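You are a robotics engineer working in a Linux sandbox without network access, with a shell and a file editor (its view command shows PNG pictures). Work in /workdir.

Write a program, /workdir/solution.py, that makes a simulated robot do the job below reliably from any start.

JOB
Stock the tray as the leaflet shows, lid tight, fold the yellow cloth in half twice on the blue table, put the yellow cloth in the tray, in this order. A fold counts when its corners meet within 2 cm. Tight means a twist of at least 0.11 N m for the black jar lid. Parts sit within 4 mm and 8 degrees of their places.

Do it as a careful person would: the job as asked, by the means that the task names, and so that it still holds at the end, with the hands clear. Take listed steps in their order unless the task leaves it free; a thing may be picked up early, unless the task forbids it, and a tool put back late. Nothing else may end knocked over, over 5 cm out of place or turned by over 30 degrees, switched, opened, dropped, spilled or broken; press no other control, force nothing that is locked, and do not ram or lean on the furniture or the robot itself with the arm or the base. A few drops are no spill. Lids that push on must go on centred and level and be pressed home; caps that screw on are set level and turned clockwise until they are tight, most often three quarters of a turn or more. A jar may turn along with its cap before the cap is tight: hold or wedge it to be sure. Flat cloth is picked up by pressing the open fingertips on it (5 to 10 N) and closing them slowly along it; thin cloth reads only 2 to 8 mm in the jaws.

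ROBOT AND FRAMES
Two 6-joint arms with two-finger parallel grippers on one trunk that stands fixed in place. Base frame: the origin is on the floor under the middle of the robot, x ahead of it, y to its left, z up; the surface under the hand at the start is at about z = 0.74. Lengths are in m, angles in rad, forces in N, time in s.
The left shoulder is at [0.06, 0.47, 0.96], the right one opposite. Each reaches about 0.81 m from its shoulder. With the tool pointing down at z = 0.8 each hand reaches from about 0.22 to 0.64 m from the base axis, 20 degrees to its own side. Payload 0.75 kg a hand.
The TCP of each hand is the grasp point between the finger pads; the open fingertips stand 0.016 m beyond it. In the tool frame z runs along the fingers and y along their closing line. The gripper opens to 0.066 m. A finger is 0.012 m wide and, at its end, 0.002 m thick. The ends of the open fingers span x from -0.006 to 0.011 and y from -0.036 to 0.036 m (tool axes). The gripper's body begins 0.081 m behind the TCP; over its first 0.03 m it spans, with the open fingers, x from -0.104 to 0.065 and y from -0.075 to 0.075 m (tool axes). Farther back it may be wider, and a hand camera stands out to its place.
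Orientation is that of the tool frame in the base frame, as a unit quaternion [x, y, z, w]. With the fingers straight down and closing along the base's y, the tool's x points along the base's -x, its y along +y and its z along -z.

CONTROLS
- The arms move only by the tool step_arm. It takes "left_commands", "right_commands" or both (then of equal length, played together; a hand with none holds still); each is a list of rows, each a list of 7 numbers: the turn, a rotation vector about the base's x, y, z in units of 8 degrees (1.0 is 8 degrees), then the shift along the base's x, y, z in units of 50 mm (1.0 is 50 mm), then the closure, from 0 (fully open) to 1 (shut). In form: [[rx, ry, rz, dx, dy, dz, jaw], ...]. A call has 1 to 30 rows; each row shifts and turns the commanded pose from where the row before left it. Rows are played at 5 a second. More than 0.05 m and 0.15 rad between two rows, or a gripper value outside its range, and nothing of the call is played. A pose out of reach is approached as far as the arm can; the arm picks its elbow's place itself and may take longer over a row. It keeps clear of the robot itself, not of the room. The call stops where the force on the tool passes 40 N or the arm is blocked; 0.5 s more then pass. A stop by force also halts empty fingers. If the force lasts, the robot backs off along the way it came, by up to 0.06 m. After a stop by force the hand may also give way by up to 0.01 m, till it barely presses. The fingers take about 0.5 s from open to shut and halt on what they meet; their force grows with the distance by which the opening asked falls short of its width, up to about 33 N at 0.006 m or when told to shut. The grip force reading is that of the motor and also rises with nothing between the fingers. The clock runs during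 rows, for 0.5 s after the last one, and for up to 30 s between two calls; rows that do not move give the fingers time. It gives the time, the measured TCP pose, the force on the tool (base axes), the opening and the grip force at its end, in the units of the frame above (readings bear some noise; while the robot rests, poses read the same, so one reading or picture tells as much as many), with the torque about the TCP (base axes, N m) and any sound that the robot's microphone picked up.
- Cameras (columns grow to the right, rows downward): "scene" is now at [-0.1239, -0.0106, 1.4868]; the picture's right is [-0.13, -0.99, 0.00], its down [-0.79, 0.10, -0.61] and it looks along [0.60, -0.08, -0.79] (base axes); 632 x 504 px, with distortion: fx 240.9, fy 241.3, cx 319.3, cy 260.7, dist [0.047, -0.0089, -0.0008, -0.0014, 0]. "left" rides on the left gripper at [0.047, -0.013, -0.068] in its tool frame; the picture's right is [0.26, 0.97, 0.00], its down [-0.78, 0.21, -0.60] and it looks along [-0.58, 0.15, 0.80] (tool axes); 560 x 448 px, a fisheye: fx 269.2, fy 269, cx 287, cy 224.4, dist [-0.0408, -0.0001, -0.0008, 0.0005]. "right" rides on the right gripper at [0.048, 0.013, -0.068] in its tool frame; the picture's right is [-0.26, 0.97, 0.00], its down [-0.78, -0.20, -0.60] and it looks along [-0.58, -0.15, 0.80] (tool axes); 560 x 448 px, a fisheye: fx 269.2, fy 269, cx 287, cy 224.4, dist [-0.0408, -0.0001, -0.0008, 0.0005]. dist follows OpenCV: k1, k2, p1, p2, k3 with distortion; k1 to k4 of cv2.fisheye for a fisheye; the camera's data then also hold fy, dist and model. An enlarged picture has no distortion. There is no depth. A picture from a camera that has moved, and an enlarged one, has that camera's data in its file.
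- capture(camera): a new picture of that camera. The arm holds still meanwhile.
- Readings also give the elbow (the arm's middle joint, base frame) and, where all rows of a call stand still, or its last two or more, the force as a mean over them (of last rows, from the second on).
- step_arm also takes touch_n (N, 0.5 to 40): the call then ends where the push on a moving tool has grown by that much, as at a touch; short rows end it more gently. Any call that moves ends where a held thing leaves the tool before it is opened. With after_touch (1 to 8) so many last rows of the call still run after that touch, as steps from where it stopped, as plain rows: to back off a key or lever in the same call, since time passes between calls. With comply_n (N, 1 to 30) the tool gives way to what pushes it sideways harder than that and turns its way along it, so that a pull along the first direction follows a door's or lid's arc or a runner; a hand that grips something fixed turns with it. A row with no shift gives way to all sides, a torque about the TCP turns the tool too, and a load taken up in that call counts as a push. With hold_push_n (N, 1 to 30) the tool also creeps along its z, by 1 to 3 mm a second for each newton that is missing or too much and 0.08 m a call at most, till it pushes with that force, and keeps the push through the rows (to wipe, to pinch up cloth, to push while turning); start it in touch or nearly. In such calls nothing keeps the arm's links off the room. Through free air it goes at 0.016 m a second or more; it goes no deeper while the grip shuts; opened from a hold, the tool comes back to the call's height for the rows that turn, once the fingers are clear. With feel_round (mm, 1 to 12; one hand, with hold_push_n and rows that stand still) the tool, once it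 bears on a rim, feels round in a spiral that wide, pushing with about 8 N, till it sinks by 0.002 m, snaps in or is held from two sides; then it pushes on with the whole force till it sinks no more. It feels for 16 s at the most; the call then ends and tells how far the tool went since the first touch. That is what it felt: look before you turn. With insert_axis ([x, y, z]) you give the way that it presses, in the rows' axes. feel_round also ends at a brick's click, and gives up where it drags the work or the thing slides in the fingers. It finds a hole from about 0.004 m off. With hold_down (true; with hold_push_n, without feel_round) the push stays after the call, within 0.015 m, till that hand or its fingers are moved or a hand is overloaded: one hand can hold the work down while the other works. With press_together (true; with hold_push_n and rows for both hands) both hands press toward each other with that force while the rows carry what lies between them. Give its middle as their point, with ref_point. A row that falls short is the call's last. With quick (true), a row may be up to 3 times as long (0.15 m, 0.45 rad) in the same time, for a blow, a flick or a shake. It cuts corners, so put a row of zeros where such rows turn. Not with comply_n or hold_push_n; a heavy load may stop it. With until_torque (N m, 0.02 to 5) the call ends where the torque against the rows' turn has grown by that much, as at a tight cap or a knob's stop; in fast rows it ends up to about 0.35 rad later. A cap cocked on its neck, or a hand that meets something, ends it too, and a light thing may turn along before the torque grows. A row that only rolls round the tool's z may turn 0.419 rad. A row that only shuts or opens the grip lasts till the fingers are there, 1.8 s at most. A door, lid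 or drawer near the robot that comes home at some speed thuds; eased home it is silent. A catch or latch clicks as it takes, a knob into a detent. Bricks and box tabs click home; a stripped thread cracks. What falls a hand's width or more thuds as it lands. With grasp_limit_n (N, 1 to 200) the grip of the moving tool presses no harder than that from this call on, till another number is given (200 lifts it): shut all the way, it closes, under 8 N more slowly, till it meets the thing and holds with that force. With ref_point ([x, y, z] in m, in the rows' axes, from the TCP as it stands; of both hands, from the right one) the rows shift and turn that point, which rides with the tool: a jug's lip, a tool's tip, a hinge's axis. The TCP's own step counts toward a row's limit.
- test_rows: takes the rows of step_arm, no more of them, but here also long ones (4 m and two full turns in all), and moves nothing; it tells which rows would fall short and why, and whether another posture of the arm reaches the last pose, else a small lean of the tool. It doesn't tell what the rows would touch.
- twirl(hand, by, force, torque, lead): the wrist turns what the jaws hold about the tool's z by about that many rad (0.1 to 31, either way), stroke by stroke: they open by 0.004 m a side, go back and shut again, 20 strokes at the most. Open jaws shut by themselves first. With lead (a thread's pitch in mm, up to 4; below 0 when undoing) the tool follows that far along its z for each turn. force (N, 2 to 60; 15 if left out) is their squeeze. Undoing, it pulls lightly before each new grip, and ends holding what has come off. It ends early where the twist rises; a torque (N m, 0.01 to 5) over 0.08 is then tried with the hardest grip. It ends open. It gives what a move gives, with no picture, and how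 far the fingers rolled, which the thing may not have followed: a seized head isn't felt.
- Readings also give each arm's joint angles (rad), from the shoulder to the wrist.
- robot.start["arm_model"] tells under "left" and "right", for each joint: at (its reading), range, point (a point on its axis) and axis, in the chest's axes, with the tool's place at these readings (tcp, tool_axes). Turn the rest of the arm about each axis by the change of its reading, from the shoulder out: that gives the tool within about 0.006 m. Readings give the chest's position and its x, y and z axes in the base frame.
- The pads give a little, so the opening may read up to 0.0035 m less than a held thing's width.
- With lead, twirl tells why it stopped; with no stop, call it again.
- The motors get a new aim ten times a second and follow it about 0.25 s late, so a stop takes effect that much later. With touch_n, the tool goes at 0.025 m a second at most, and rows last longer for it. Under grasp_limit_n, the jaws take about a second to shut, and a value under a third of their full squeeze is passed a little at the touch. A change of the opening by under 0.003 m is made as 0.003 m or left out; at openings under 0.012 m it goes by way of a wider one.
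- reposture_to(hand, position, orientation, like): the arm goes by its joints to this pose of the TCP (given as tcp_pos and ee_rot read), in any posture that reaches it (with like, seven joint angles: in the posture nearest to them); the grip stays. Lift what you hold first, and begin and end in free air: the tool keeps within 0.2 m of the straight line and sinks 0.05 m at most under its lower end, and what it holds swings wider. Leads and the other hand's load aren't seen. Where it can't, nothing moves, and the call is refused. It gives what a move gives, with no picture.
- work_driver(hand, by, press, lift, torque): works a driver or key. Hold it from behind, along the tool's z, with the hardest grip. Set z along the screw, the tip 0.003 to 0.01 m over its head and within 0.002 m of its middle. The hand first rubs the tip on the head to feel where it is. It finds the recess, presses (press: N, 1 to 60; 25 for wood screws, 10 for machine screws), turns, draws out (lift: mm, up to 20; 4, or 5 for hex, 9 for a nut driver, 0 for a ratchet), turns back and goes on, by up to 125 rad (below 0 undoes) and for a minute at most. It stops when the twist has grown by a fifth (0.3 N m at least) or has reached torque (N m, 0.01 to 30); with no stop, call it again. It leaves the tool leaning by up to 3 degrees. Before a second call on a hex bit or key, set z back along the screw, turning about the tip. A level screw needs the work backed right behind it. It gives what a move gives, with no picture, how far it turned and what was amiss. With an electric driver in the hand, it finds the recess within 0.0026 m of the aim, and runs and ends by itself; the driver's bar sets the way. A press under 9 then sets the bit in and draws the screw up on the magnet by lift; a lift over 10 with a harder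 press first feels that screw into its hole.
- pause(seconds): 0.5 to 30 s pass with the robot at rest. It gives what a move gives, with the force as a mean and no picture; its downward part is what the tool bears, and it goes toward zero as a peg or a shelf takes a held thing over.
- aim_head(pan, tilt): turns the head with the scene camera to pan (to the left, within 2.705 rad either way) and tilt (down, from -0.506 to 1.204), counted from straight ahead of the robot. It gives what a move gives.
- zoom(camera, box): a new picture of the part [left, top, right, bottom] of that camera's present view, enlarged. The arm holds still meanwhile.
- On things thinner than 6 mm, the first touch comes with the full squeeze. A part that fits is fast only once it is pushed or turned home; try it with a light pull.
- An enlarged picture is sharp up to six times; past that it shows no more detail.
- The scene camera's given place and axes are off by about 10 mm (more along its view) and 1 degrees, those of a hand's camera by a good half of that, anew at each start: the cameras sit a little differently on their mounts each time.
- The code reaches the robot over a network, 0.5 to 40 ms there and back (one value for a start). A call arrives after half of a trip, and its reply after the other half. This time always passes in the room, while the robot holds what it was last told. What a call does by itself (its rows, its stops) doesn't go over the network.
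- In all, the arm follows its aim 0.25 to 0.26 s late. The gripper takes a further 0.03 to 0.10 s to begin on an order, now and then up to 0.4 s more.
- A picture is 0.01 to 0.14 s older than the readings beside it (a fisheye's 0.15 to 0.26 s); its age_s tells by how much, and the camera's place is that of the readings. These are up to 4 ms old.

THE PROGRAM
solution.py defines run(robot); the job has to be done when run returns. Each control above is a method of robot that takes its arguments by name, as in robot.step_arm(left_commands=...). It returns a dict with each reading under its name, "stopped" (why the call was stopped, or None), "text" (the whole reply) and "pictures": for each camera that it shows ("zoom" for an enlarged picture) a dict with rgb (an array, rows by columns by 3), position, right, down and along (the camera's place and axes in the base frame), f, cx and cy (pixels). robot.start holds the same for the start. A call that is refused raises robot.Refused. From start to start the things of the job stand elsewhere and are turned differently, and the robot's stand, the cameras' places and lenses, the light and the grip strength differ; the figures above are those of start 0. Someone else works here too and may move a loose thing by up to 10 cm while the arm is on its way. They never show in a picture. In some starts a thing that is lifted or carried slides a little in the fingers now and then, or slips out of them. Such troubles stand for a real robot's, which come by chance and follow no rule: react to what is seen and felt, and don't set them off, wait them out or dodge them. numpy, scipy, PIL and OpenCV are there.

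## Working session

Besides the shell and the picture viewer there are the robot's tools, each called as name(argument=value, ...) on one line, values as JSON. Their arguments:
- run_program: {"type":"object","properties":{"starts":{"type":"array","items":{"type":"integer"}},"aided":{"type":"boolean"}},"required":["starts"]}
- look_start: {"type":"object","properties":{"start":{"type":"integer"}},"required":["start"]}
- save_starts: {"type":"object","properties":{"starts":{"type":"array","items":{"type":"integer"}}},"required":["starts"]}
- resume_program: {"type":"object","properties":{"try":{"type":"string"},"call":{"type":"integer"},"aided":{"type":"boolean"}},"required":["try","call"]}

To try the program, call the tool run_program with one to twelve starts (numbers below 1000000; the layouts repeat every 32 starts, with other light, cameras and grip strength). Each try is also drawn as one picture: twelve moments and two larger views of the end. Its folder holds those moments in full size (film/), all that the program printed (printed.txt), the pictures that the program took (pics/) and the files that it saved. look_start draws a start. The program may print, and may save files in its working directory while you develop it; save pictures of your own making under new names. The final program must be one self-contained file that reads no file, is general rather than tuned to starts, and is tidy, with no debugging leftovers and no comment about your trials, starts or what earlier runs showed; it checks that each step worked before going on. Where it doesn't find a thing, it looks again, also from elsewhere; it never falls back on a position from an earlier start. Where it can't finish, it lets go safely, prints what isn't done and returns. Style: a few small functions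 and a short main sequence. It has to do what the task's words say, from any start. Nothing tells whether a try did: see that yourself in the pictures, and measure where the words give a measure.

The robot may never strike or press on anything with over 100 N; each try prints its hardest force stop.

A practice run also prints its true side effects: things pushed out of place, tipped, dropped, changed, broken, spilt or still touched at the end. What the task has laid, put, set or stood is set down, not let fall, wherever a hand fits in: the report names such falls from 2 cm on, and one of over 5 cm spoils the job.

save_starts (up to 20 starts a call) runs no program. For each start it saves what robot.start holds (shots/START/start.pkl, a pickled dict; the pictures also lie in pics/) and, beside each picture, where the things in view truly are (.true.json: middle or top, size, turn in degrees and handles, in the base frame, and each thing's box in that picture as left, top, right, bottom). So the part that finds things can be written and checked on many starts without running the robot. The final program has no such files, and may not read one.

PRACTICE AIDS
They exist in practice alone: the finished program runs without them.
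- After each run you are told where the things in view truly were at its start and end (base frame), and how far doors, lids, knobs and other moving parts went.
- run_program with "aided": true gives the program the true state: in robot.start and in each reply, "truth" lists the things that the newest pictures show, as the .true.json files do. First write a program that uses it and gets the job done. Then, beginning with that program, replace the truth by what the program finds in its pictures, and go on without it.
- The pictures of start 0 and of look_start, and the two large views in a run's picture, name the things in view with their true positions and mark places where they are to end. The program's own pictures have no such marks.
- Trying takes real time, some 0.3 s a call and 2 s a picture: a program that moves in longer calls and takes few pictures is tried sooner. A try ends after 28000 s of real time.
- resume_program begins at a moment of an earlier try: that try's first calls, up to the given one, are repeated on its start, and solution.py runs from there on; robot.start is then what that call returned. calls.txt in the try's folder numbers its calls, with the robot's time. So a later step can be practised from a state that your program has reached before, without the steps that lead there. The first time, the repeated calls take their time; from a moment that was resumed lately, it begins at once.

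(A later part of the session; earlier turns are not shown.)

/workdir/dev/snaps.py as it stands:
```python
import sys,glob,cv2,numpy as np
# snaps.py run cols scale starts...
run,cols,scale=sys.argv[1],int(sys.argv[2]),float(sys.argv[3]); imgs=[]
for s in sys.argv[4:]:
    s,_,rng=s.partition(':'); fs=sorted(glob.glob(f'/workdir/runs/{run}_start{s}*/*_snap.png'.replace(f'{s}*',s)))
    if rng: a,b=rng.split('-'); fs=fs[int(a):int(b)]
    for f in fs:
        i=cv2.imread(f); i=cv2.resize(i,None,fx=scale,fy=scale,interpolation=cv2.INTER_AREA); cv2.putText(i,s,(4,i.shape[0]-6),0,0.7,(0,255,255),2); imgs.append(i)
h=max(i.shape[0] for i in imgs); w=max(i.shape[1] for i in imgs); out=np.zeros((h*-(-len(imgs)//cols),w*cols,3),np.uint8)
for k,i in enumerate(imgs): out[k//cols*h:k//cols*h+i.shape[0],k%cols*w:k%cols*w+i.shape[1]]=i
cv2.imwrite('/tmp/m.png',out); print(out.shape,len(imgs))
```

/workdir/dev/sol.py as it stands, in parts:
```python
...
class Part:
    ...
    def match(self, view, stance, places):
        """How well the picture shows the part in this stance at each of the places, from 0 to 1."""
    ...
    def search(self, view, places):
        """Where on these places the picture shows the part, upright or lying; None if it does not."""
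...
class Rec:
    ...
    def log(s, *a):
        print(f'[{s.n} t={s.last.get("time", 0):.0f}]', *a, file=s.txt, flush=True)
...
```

View /tmp/m.png

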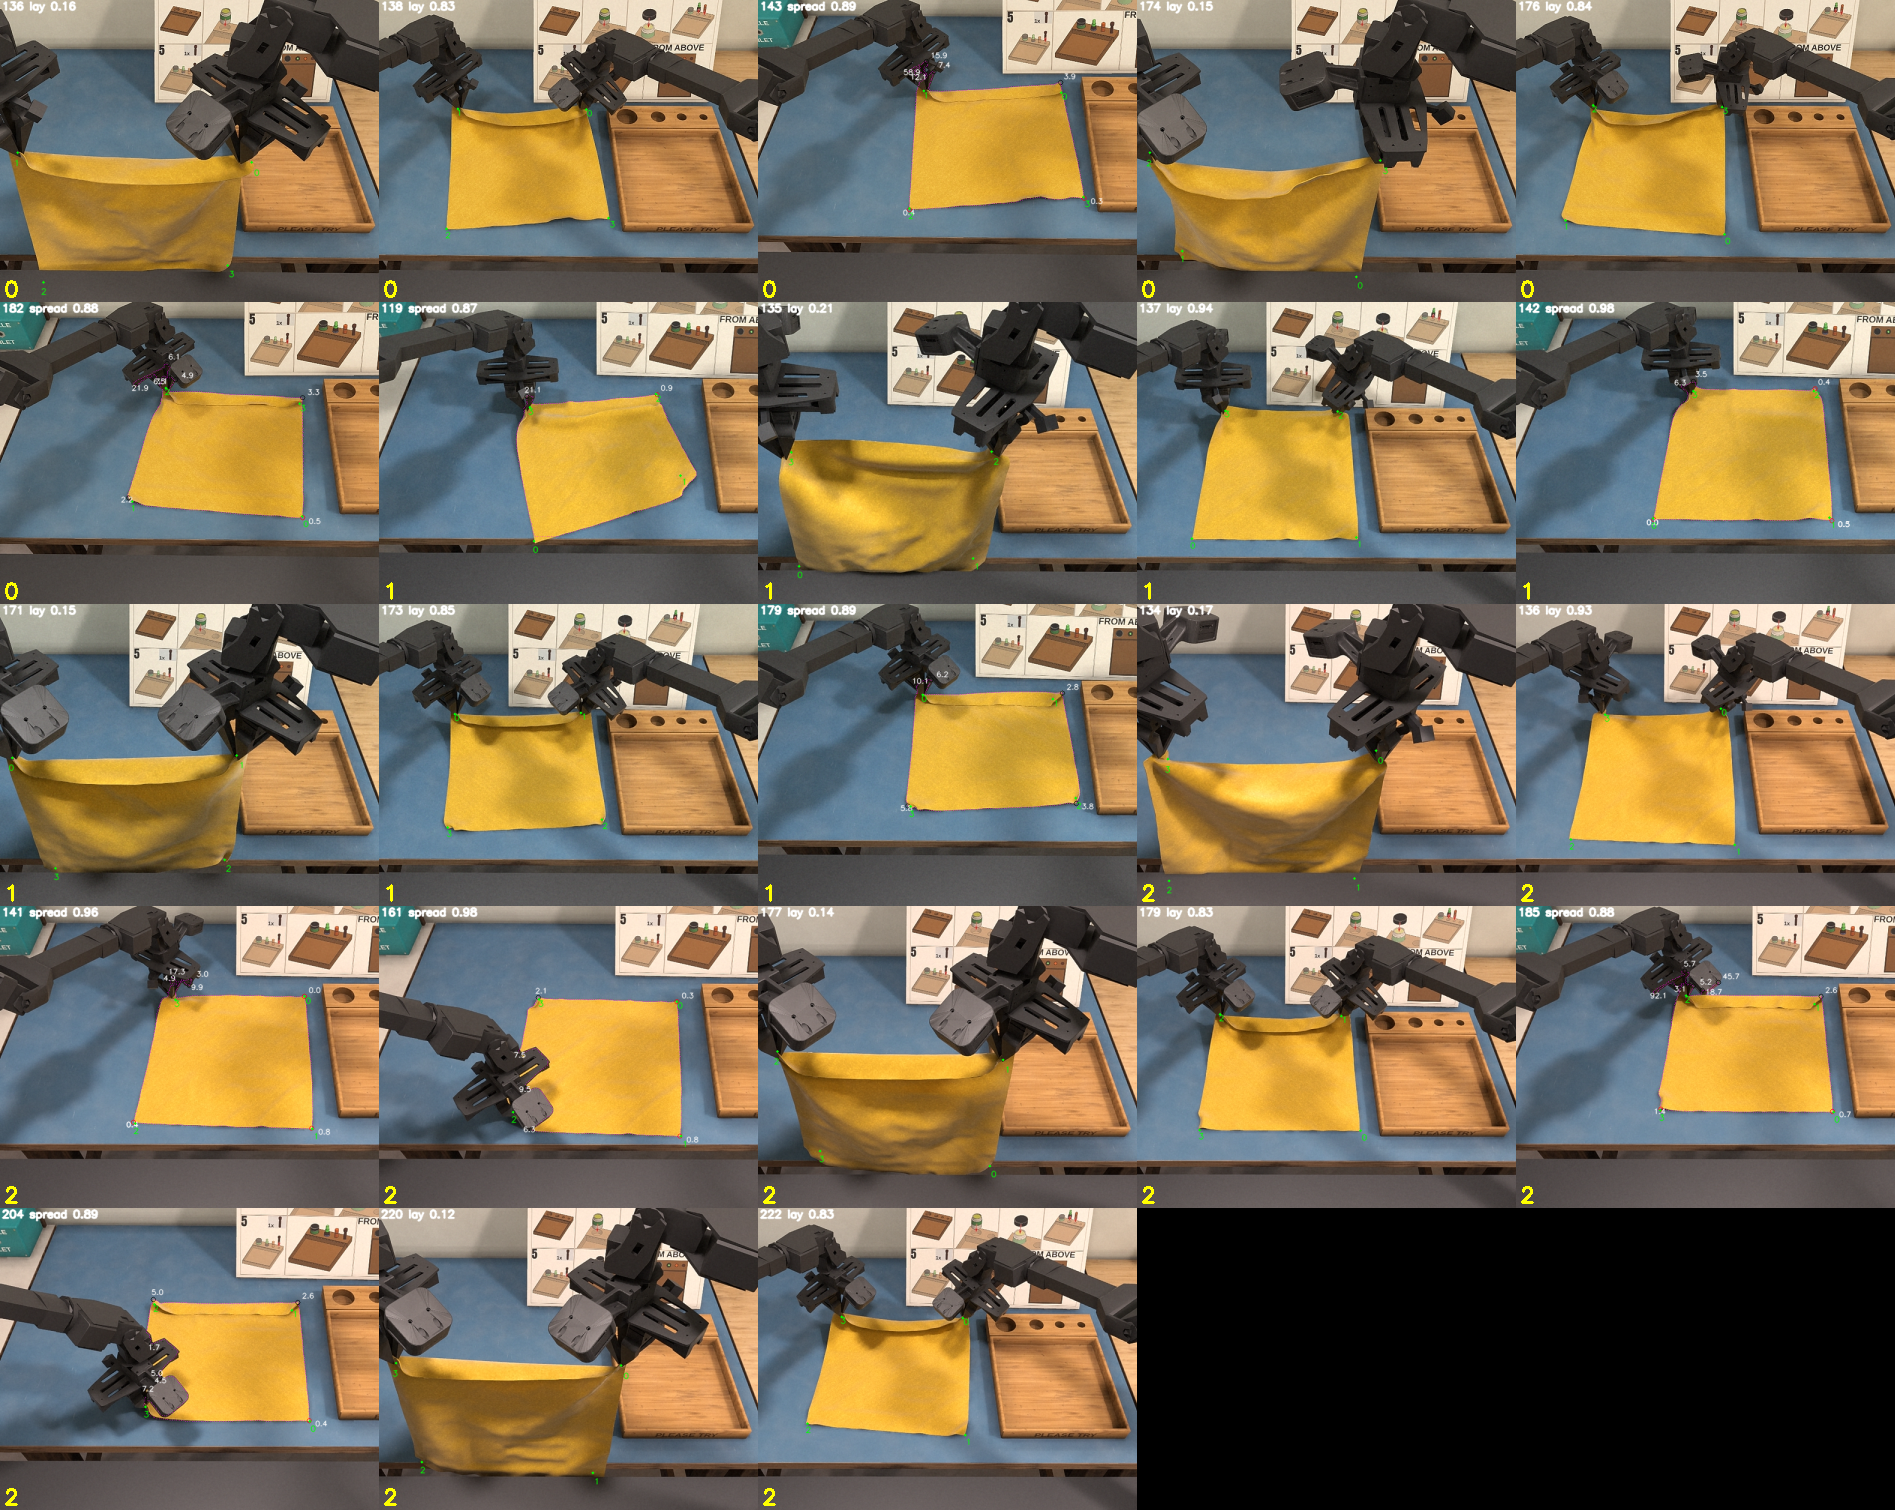

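```bash
cd /workdir; cat > dev/brief.py <<'E'
import sys,re,glob
run=sys.argv[1]
for s in sys.argv[2:]:
    out=[]
    for l in open(f'/workdir/runs/{run}_start{s}/log.txt'):
        m=re.match(r'\[(\d+) t=(\d+)\] (\w+) ?(.*)',l)
        if not m: continue
        n,t,k,r=m.groups()
        if k=='variant': out.append(r)
        if k=='step': out.append(f'\n  {n} t{t} step {r}:')
        if k=='spot' and r.endswith('None'): out.append('unseen')
        if k=='pinch': out.append(r[0].upper()+re.search(r'width (\S+)',r).group(1)[3:])
        if k=='snap':
            o=re.search(r'\]\], ([\d.]+)\)',r); out.append(r.split(' (')[0][:10]+' '+(o.group(1) if o else '?'))
        if k=='trailing': out.append('trail'+r[-1])
    print(s,' '.join(out))
E
python3 dev/brief.py 016 5 8 18 22; python3 dev/snaps.py 016 6 0.5 8:0-12 18:0-12
```

```text
5 {'still': 1} spread 0.26 
  78 t122 step 0 0: L02 spread 0.45 
  95 t148 step 0 0: spread 0.46 
  99 t154 step 0 0: L023 spread 0.42 
  117 t180 step 1 0: unseen spread 0.42 
  123 t190 step 1 1: unseen spread 0.42 
  129 t200 step 1 2: unseen spread 0.43 
  135 t209 step 0 3: spread 0.43 
  139 t214 step 0 3: L023 spread 0.39 
  157 t242 step 2 0: unseen unseen spread 0.39 
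  166 t255 step 2 1: unseen unseen spread 0.39 
  175 t268 step 2 2: unseen unseen spread 0.39 
  184 t281 step 0 3:
8 {'still': 1} spread 0.3 
  77 t104 step 0 0: L022 spread 0.34 
  95 t129 step 3 0: R02 lay 0.16 lay 0.84 spread 0.88 
  121 t165 step edge 1: L02 R023 lay 0.11 lay 0.83 trail1 spread 0.88 
  160 t217 step 2 1: R025 lay 0.19 lay 0.48 spread 0.53 
  183 t251 step 2 2: R031 lay 0.14 lay 0.13 spread 0.1 
  206 t281 step 0 3: spread 0.31 
  210 t288 step 0 3: spread 0.31 
  212 t288 step 0 0: spread 0.31 
  214 t288 step 0 0: spread 0.31 
  216 t288 step 0 0: spread 0.31 
  218 t288 step 0 0: spread 0.31 
  220 t288 step 0 0:
18 {'still': 0} spread 0.29 
  79 t118 step 0 0: L02 spread 0.42 
  97 t145 step 0 0: spread 0.43 
  101 t151 step 0 0: unseen unseen L02 spread 0.48 
  125 t189 step 1 0: unseen spread 0.48 
  131 t198 step 0 1: spread 0.49 
  135 t204 step 0 1: L018 spread 0.36 
  153 t238 step 3 0: R018 lay 0.25 lay 0.57 spread 0.6 
  175 t273 step 0 1: spread 0.63 
  179 t279 step 0 1: L018 spread 0.5 
  197 t306 step 4 0: unseen unseen unseen spread 0.5 
  209 t323 step 4 1: unseen unseen unseen spread 0.5 
  221 t340 step 4 2: unseen unseen unseen
22 {'still': 1} spread 0.3 
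  76 t109 step 0 0: L019 spread 0.46 
  94 t134 step 2 0: R087 lay 0.24 lay 0.5 spread 0.55 
  117 t164 step 1 1: R015 lay 0.13 lay 0.86 spread 0.9 
  140 t197 step edge 2: L019 R028 lay 0.13 lay 0.86 trail1 spread 0.89 
  179 t248 step 2 1: R025 lay 0.2 lay 0.48 spread 0.55 
  202 t283 step 2 2: R034 lay 0.21 lay 0.38 spread 0.43 
  225 t314 step 0 3: spread 0.44 
  229 t320 step 0 3: L022 spread 0.45 
  247 t347 step 1 0: R053 lay 0.22 lay 0.54 spread 0.59 
  273 t379 step 2 1: R R047 lay 0.22 lay 0.59 spread 0.63 
  311 t425 step 1 2: R spread 0.62 
  327 t445 step 0 3:
(1008, 1896, 3) 24
```

View /tmp/m.png

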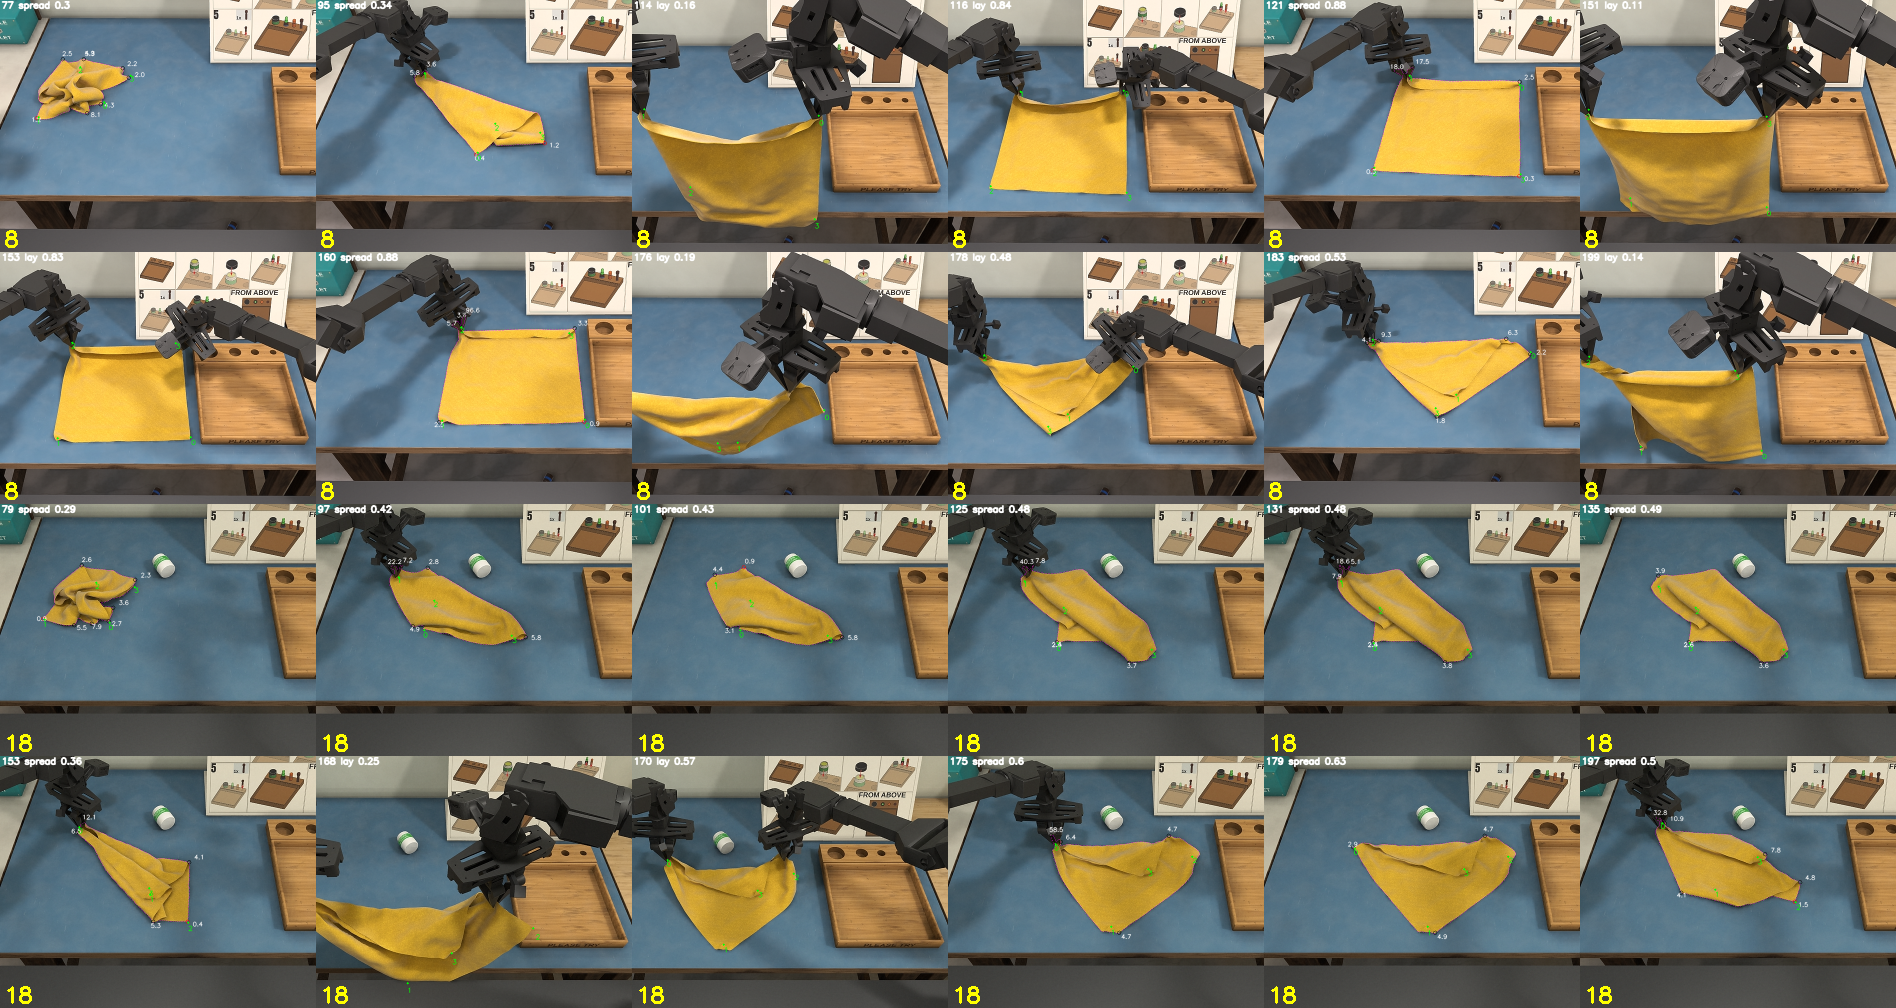

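```bash
cd /workdir; python3 - <<'E'
import cv2,numpy as np
fs=['016_start8/p0160_zoom.png','016_start0/p0182_zoom.png','016_start1/p0179_zoom.png','016_start2/p0228_zoom.png','016_start22/p0179_zoom.png','016_start3/p0225_zoom.png']
ims=[]
for f in fs:
    i=cv2.imread('runs/'+f); i=i[140:470,170:570]; ims.append(cv2.resize(i,None,fx=1.6,fy=1.6,interpolation=cv2.INTER_CUBIC))
cv2.imwrite('/tmp/m.png',np.vstack([np.hstack(ims[:3]),np.hstack(ims[3:])]))
E
for a in "8 160" "0 182" "1 179" "2 228" "22 179" "3 225"; do set -- $a; grep "^\[$2 .*snap" runs/016_start$1/log.txt | cut -c1-150; done; cat src/30_arm.py
```

```text
[160 t=217] snap spread ([[0.36, -0.088, 0.741], [0.355, 0.221, 0.741], [0.624, 0.213, 0.762], [0.626, -0.062, 0.742]], 0.88) [('left', array([0.619, 
[182 t=269] snap spread ([[0.289, -0.096, 0.741], [0.318, 0.211, 0.741], [0.572, 0.174, 0.773], [0.555, -0.111, 0.743]], 0.88) [('left', array([0.575,
[179 t=253] snap spread ([[0.572, 0.176, 0.758], [0.572, -0.104, 0.744], [0.321, -0.128, 0.751], [0.307, 0.169, 0.745]], 0.89) [('left', array([0.571,
[228 t=362] snap spread ([[0.553, -0.117, 0.747], [0.303, -0.093, 0.741], [0.327, 0.214, 0.744], [0.572, 0.163, 0.761]], 0.88) [('left', array([0.576,
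[179 t=248] snap spread ([[0.352, -0.121, 0.747], [0.354, 0.181, 0.741], [0.621, 0.172, 0.775], [0.615, -0.113, 0.743]], 0.89) [('left', array([0.623,
[225 t=331] snap spread ([[0.307, -0.149, 0.741], [0.282, 0.164, 0.742], [0.57, 0.17, 0.774], [0.561, -0.115, 0.748]], 0.89) [('left', array([0.577, 0
# ---------------------------------------------------------------- arms

OPEN = 0.066
WRIST, REACH = (0, 0, -0.2), 0.594  # the wrist in tool axes, and how far from the shoulder it may go
PINCH = np.array([0.002, 0, 0.01])  # where in tool axes the fingers take hold
BODY = np.array([(-0.12, 0, -0.081), (0.068, 0, -0.058), (0, 0.078, -0.08), (0, -0.078, -0.08)])  # its corners
JOINTS = [0, 1, 3, 4, 5, 6]
SLACK = np.array([1.5, 13, 5, 2, 2.5, 1.5]) * 1e-3  # how far friction lets each joint trail its aim (rad)
# spread of an arm's errors: joint zeros, place and turn of its base, place and turn of its camera
ARM_SPREAD = np.r_[0.03, 0.02, 0.02, 0.08, 0.04, 0.05, [0.004] * 3, [0.01] * 3, [0.006] * 3, [0.008] * 3]


def hand_distance(points, width):
    """Rough distance of points (tool axes) from a gripper that is open by `width`."""
    x, y, z = np.moveaxis(points, -1, 0)
    y, back = np.abs(y), 0.016 - z
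    out = y - width / 2

    def box(x0, x1, half, z0, z1):
        return np.max([x0 - x, x - x1, y - half, z0 - z, z - z1], 0)

    fingers = np.max([-back, back - 0.1, -out, 0.9 * (out - np.minimum(0.003 + 0.48 * back, 0.04)),
                      -x - 0.006 - 0.2 * back, 0.9 * (x - np.minimum(0.007 + 0.45 * back, 0.035))], 0)
    return np.min([fingers, box(-0.035, 0.04, 0.078, -0.25, -0.08), box(0.035, 0.068, 0.028, -0.1, -0.058),
                   box(-0.12, 0, 0.026, -0.15, -0.081)], 0)


class Arm:
    """One arm: its calibrated kinematics and its moves. All poses are true poses, not readings."""

    def __init__(self, robot, side):
        self.robot, self.side = robot, side
        model = robot.start["arm_model"][side]
        chest = np.array(robot.start["chest position"])
        self.zero = np.array(model["at"])[JOINTS]
        self.pivots = np.array(model["point"])[JOINTS] + chest
        self.axes = unit(np.array(model["axis"])[JOINTS])
        self.home = frame(model["tcp"] + chest, Rotation.from_matrix(np.array(model["tool_axes"]).T).as_rotvec())
        self.shoulder = self.pivots[1]
        self.sign = np.sign(self.shoulder[1])
        self.limits = np.array(model["range"])[JOINTS] + [0.04, -0.04]
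        self.limits[2, 0] = 0.6  # never quite stretched out
        self.error = np.zeros(len(ARM_SPREAD))
        self.camera = inv(self.read_pose(robot.start)) @ stated_pose(robot.start["pictures"][side])
        self.reply, self.closure, self.drive = robot.start, 0.0, np.zeros(6)

    def read_pose(self, reply):
        return frame(reply[self.side + "_tcp_pos"], Rotation.from_quat(reply[self.side + "_ee_rot"]).as_rotvec())

    def chain(self, q):
        """Nominal tool pose and Jacobian at the joint angles q."""
        pose, pivots, axes = np.eye(4), [], []
        for pivot, axis, angle in zip(self.pivots, self.axes, q - self.zero):
            pivots.append(apply(pose, pivot))
            axes.append(pose[:3, :3] @ axis)
            link = frame(turn=axis * angle)
            link[:3, 3] = pivot - link[:3, :3] @ pivot
            pose = pose @ link
        pose = pose @ self.home
        return pose, np.vstack([np.cross(axes, pose[:3, 3] - np.array(pivots)).T, np.transpose(axes)])

    def base(self, error):
        return frame(self.shoulder + error[6:9], error[9:12]) @ frame(-self.shoulder)

    def correction(self, q, error):
        """What turns a pose read at the joint angles q into the true one."""
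        return self.base(error) @ self.chain(q + error[:6])[0] @ inv(self.chain(q)[0])

    def camera_correction(self, q, error):
        read = self.chain(q)[0]
        mount = nudged(self.camera, error[12:]) @ inv(self.camera)
        return self.correction(q, error) @ read @ mount @ inv(read)

    @property
    def q(self):
        return np.array(self.reply[self.side + "_joint angles"])[JOINTS]

    @property
    def pose(self):
        return self.correction(self.q, self.error) @ self.read_pose(self.reply)

    @property
    def width(self):
        return self.reply[self.side + "_grip_width"]

    @property
    def force(self):
        return np.array(self.reply[self.side + "_ft_force"])

    def pose_at(self, q):
        return self.base(self.error) @ self.chain(q + self.error[:6])[0]

    def joints_for(self, pose, q=None):
        """Joint readings at which the tool has this pose, searched from q, and whether it gets there."""
        pose = inv(self.base(self.error)) @ pose
        if q is None:
            wrist, sense = apply(pose, WRIST) - self.shoulder, self.axes[0, 2]
            elbow = 0.2 + 2 * np.arccos(min(length(wrist) / 0.606, 0.99))
            shoulder = 1.47 - elbow / 2 - np.arcsin(wrist[2] / length(wrist))
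            q = np.array([np.radians(bearing(wrist)) * sense, shoulder, elbow, 0, 0, 0])
            q[3:] = Rotation.from_rotvec(turn_of(inv(self.chain(q)[0]) @ pose)).as_euler("ZYZ") * [sense, 1, sense]
        else:
            q = q + self.error[:6]
        for _ in range(20):
            now, jacobian = self.chain(q)
            miss = gap(now, pose)
            if length(miss) < 1e-5:
                break
            step = np.linalg.solve(jacobian.T @ jacobian + 1e-5 * np.eye(6), jacobian.T @ miss)
            q = q + step * min(1, 0.4 / np.abs(step).max())
        return q - self.error[:6], length(miss) < 1e-3

    def stretch(self, pose):
        return length(apply(pose, WRIST) - self.shoulder)

    def strain(self, pose):
        """How awkward this pose is for the arm: 0 at ease, infinite out of reach."""
        if not 0.22 < self.stretch(pose) < REACH:
            return np.inf
        q, found = self.joints_for(pose)
        if not found or q[4] < 0.25 or np.any(q < self.limits[:, 0]) or np.any(q > self.limits[:, 1]):
            return np.inf
        return max(self.stretch(pose) - 0.55, 0) * 25 + max(0.6 - q[4], 0) * 3 + (q[3] / 2) ** 2 + (q[5] / 2.5) ** 2

    def within_reach(self, pose):
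        out = apply(pose, WRIST) - self.shoulder
        level = length(out[:2])
        return shifted(pose, -np.r_[out[:2], 0] / level * max(level - np.sqrt((REACH - 0.002) ** 2 - out[2] ** 2), 0))

    def swing(self, start, end):
        """Poses on the way from start to end when the joints turn evenly."""
        a, b = self.joints_for(start, self.q)[0], self.joints_for(end)[0]
        way = gap(start, end)
        count = int(max(length(way[:3]) / 0.04, np.abs(b - a).max() / 0.13, length(way[3:]) / 0.13)) + 1
        return [self.pose_at(a + (b - a) * k / count) for k in range(count + 1)]

    def call(self, control, **arguments):
        self.reply = getattr(self.robot, control)(**arguments)
        return self.reply

    def aim(self, q):
        """The commanded pose that holds the joints at q against sag and friction."""
        sag = np.array([0, -0.012 - 0.016 * np.sin(q[1] + 0.2), -0.01, 0, 0.002, 0])
        return self.chain(q + sag + SLACK * self.drive)[0]

    def rows(self, poses, counts):
        """Rows that take the tool through these poses, with so many rows for each."""
        true, q, rows = self.pose, self.joints_for(self.pose, self.q)[0], []
        aim = self.aim(q)
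        for pose, count in zip(poses, counts):
            for k in range(1, count + 1):
                before, q = q, self.joints_for(nudged(true, gap(true, pose) * k / count), q)[0]
                self.drive = np.where(np.abs(q - before) > 0.001, np.sign(q - before), self.drive)
                step, aim = gap(aim, self.aim(q)), self.aim(q)
                parts = int(max(length(step[:3]) / 0.049, length(step[3:]) / 0.145)) + 1
                rows += [np.r_[step[3:] / np.radians(8), step[:3] / 0.05] / parts] * parts
            true = pose
        return [[*map(float, row), self.closure] for row in rows]

    def counts(self, poses, speed):
        """How many rows each leg through the poses takes at this speed."""
        ways = [gap(start, end) for start, end in zip([self.pose, *poses], poses)]
        return [int(max(length(way[:3]) * 5, length(way[3:]) * 1.6) / speed) + 1 for way in ways]

    def play(self, rows, **options):
        for i in range(0, len(rows), 30):
            if self.call("step_arm", **{self.side + "_commands": rows[i:i + 30]}, **options)["stopped"]:
                break
        return self.reply["stopped"]

    def rest(self, count=1):
        return [[0.0] * 6 + [self.closure]] * count

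    def move(self, *poses, speed=0.2, **options):
        """Go through the poses in straight lines; gives why the move was stopped, if it was."""
        stopped = self.play(self.rows(poses, self.counts(poses, speed)), **options)
        trace("move", self.side, np.round(poses[-1][:3, 3], 4), np.round(gap(poses[-1], self.pose) * ([1e3] * 3 + [57] * 3), 1), self.force, self.width, stopped or "")  #DEV
        return stopped

    def lower(self, pose):
        """Go down to the pose in shrinking steps that correct sideways; gives whether nothing halted the hand."""
        stalls = 0
        while (height := self.pose[2, 3] - pose[2, 3]) > 0.0012 and stalls < 3:
            down = min(height, max(height / 2, 0.004), 0.015)
            stopped = self.move(raised(pose, height - down), speed=0.08)
            stalls = 3 if stopped else (stalls + 1) * (self.pose[2, 3] - pose[2, 3] > height - 0.3 * down)
        return height < 0.004

    def way(self, direction):
        """A true direction in the axes of the rows."""
        q = self.joints_for(shifted(self.pose, 0.005 * direction), self.q)[0]
        return unit(gap(self.chain(self.joints_for(self.pose, self.q)[0])[0], self.chain(q)[0])[:3])

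    def nudge(self, shift):
        """One plain row for a small true shift."""
        return [0.0, 0.0, 0.0, *map(float, self.way(unit(shift)) * length(shift) / 0.05), self.closure]

    def press(self, force, rows=None, **options):
        """Bear down with this force, at rest or through the rows."""
        stopped = self.play(rows or self.rest(5), hold_push_n=force, insert_axis=self.way(-UP).tolist(), **options)
        trace("press", self.side, np.round(self.pose[:3, 3], 4), self.force, self.reply[self.side + "_ft_torque"], self.width, (stopped or "")[:70])  #DEV
        self.drive[1] = 1
        return stopped

    def ease(self):
        """Take the push away again, without lifting."""
        for _ in range(4):
            if self.force[2] > 5:
                self.play([self.nudge(UP * min(self.force[2] - 2, 15) / 1000)])

    def grip(self, width, wait=4, **options):
        self.closure = float(np.clip(1 - width / OPEN, 0, 1))
        self.play(self.rest(wait), **options)
        return self.width

    def look(self, box=None):
        self.play(self.rest())
        q = self.q
        if box is None:
            picture = self.robot.capture(camera=self.side)["pictures"][self.side]
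        else:
            picture = self.robot.zoom(camera=self.side, box=box)["pictures"]["zoom"]
        view = View(picture, self.camera_correction(q, self.error), self.pose, self.width)
        view.q = q
        return view


def together(paths, speed=0.2):
    """Take both hands through their poses at once; `paths` gives equally many for each arm."""
    counts = np.max([arm.counts(poses, speed) for arm, poses in paths.items()], 0)
    rows = {arm: arm.rows(poses, counts) for arm, poses in paths.items()}
    most = max(map(len, rows.values()))
    for i in range(0, most, 30):
        reply = next(iter(paths)).robot.step_arm(**{
            arm.side + "_commands": (rows[arm] + arm.rest(most))[i:min(i + 30, most)] for arm in paths})
        for arm in paths:
            arm.reply = reply
        if reply["stopped"]:
            break
    for arm, poses in paths.items(): trace("move2", arm.side, np.round(poses[-1][:3, 3], 4), np.round(gap(poses[-1], arm.pose) * ([1e3] * 3 + [57] * 3), 1), arm.force, arm.width, reply["stopped"] or "")  #DEV
    return reply["stopped"]
```

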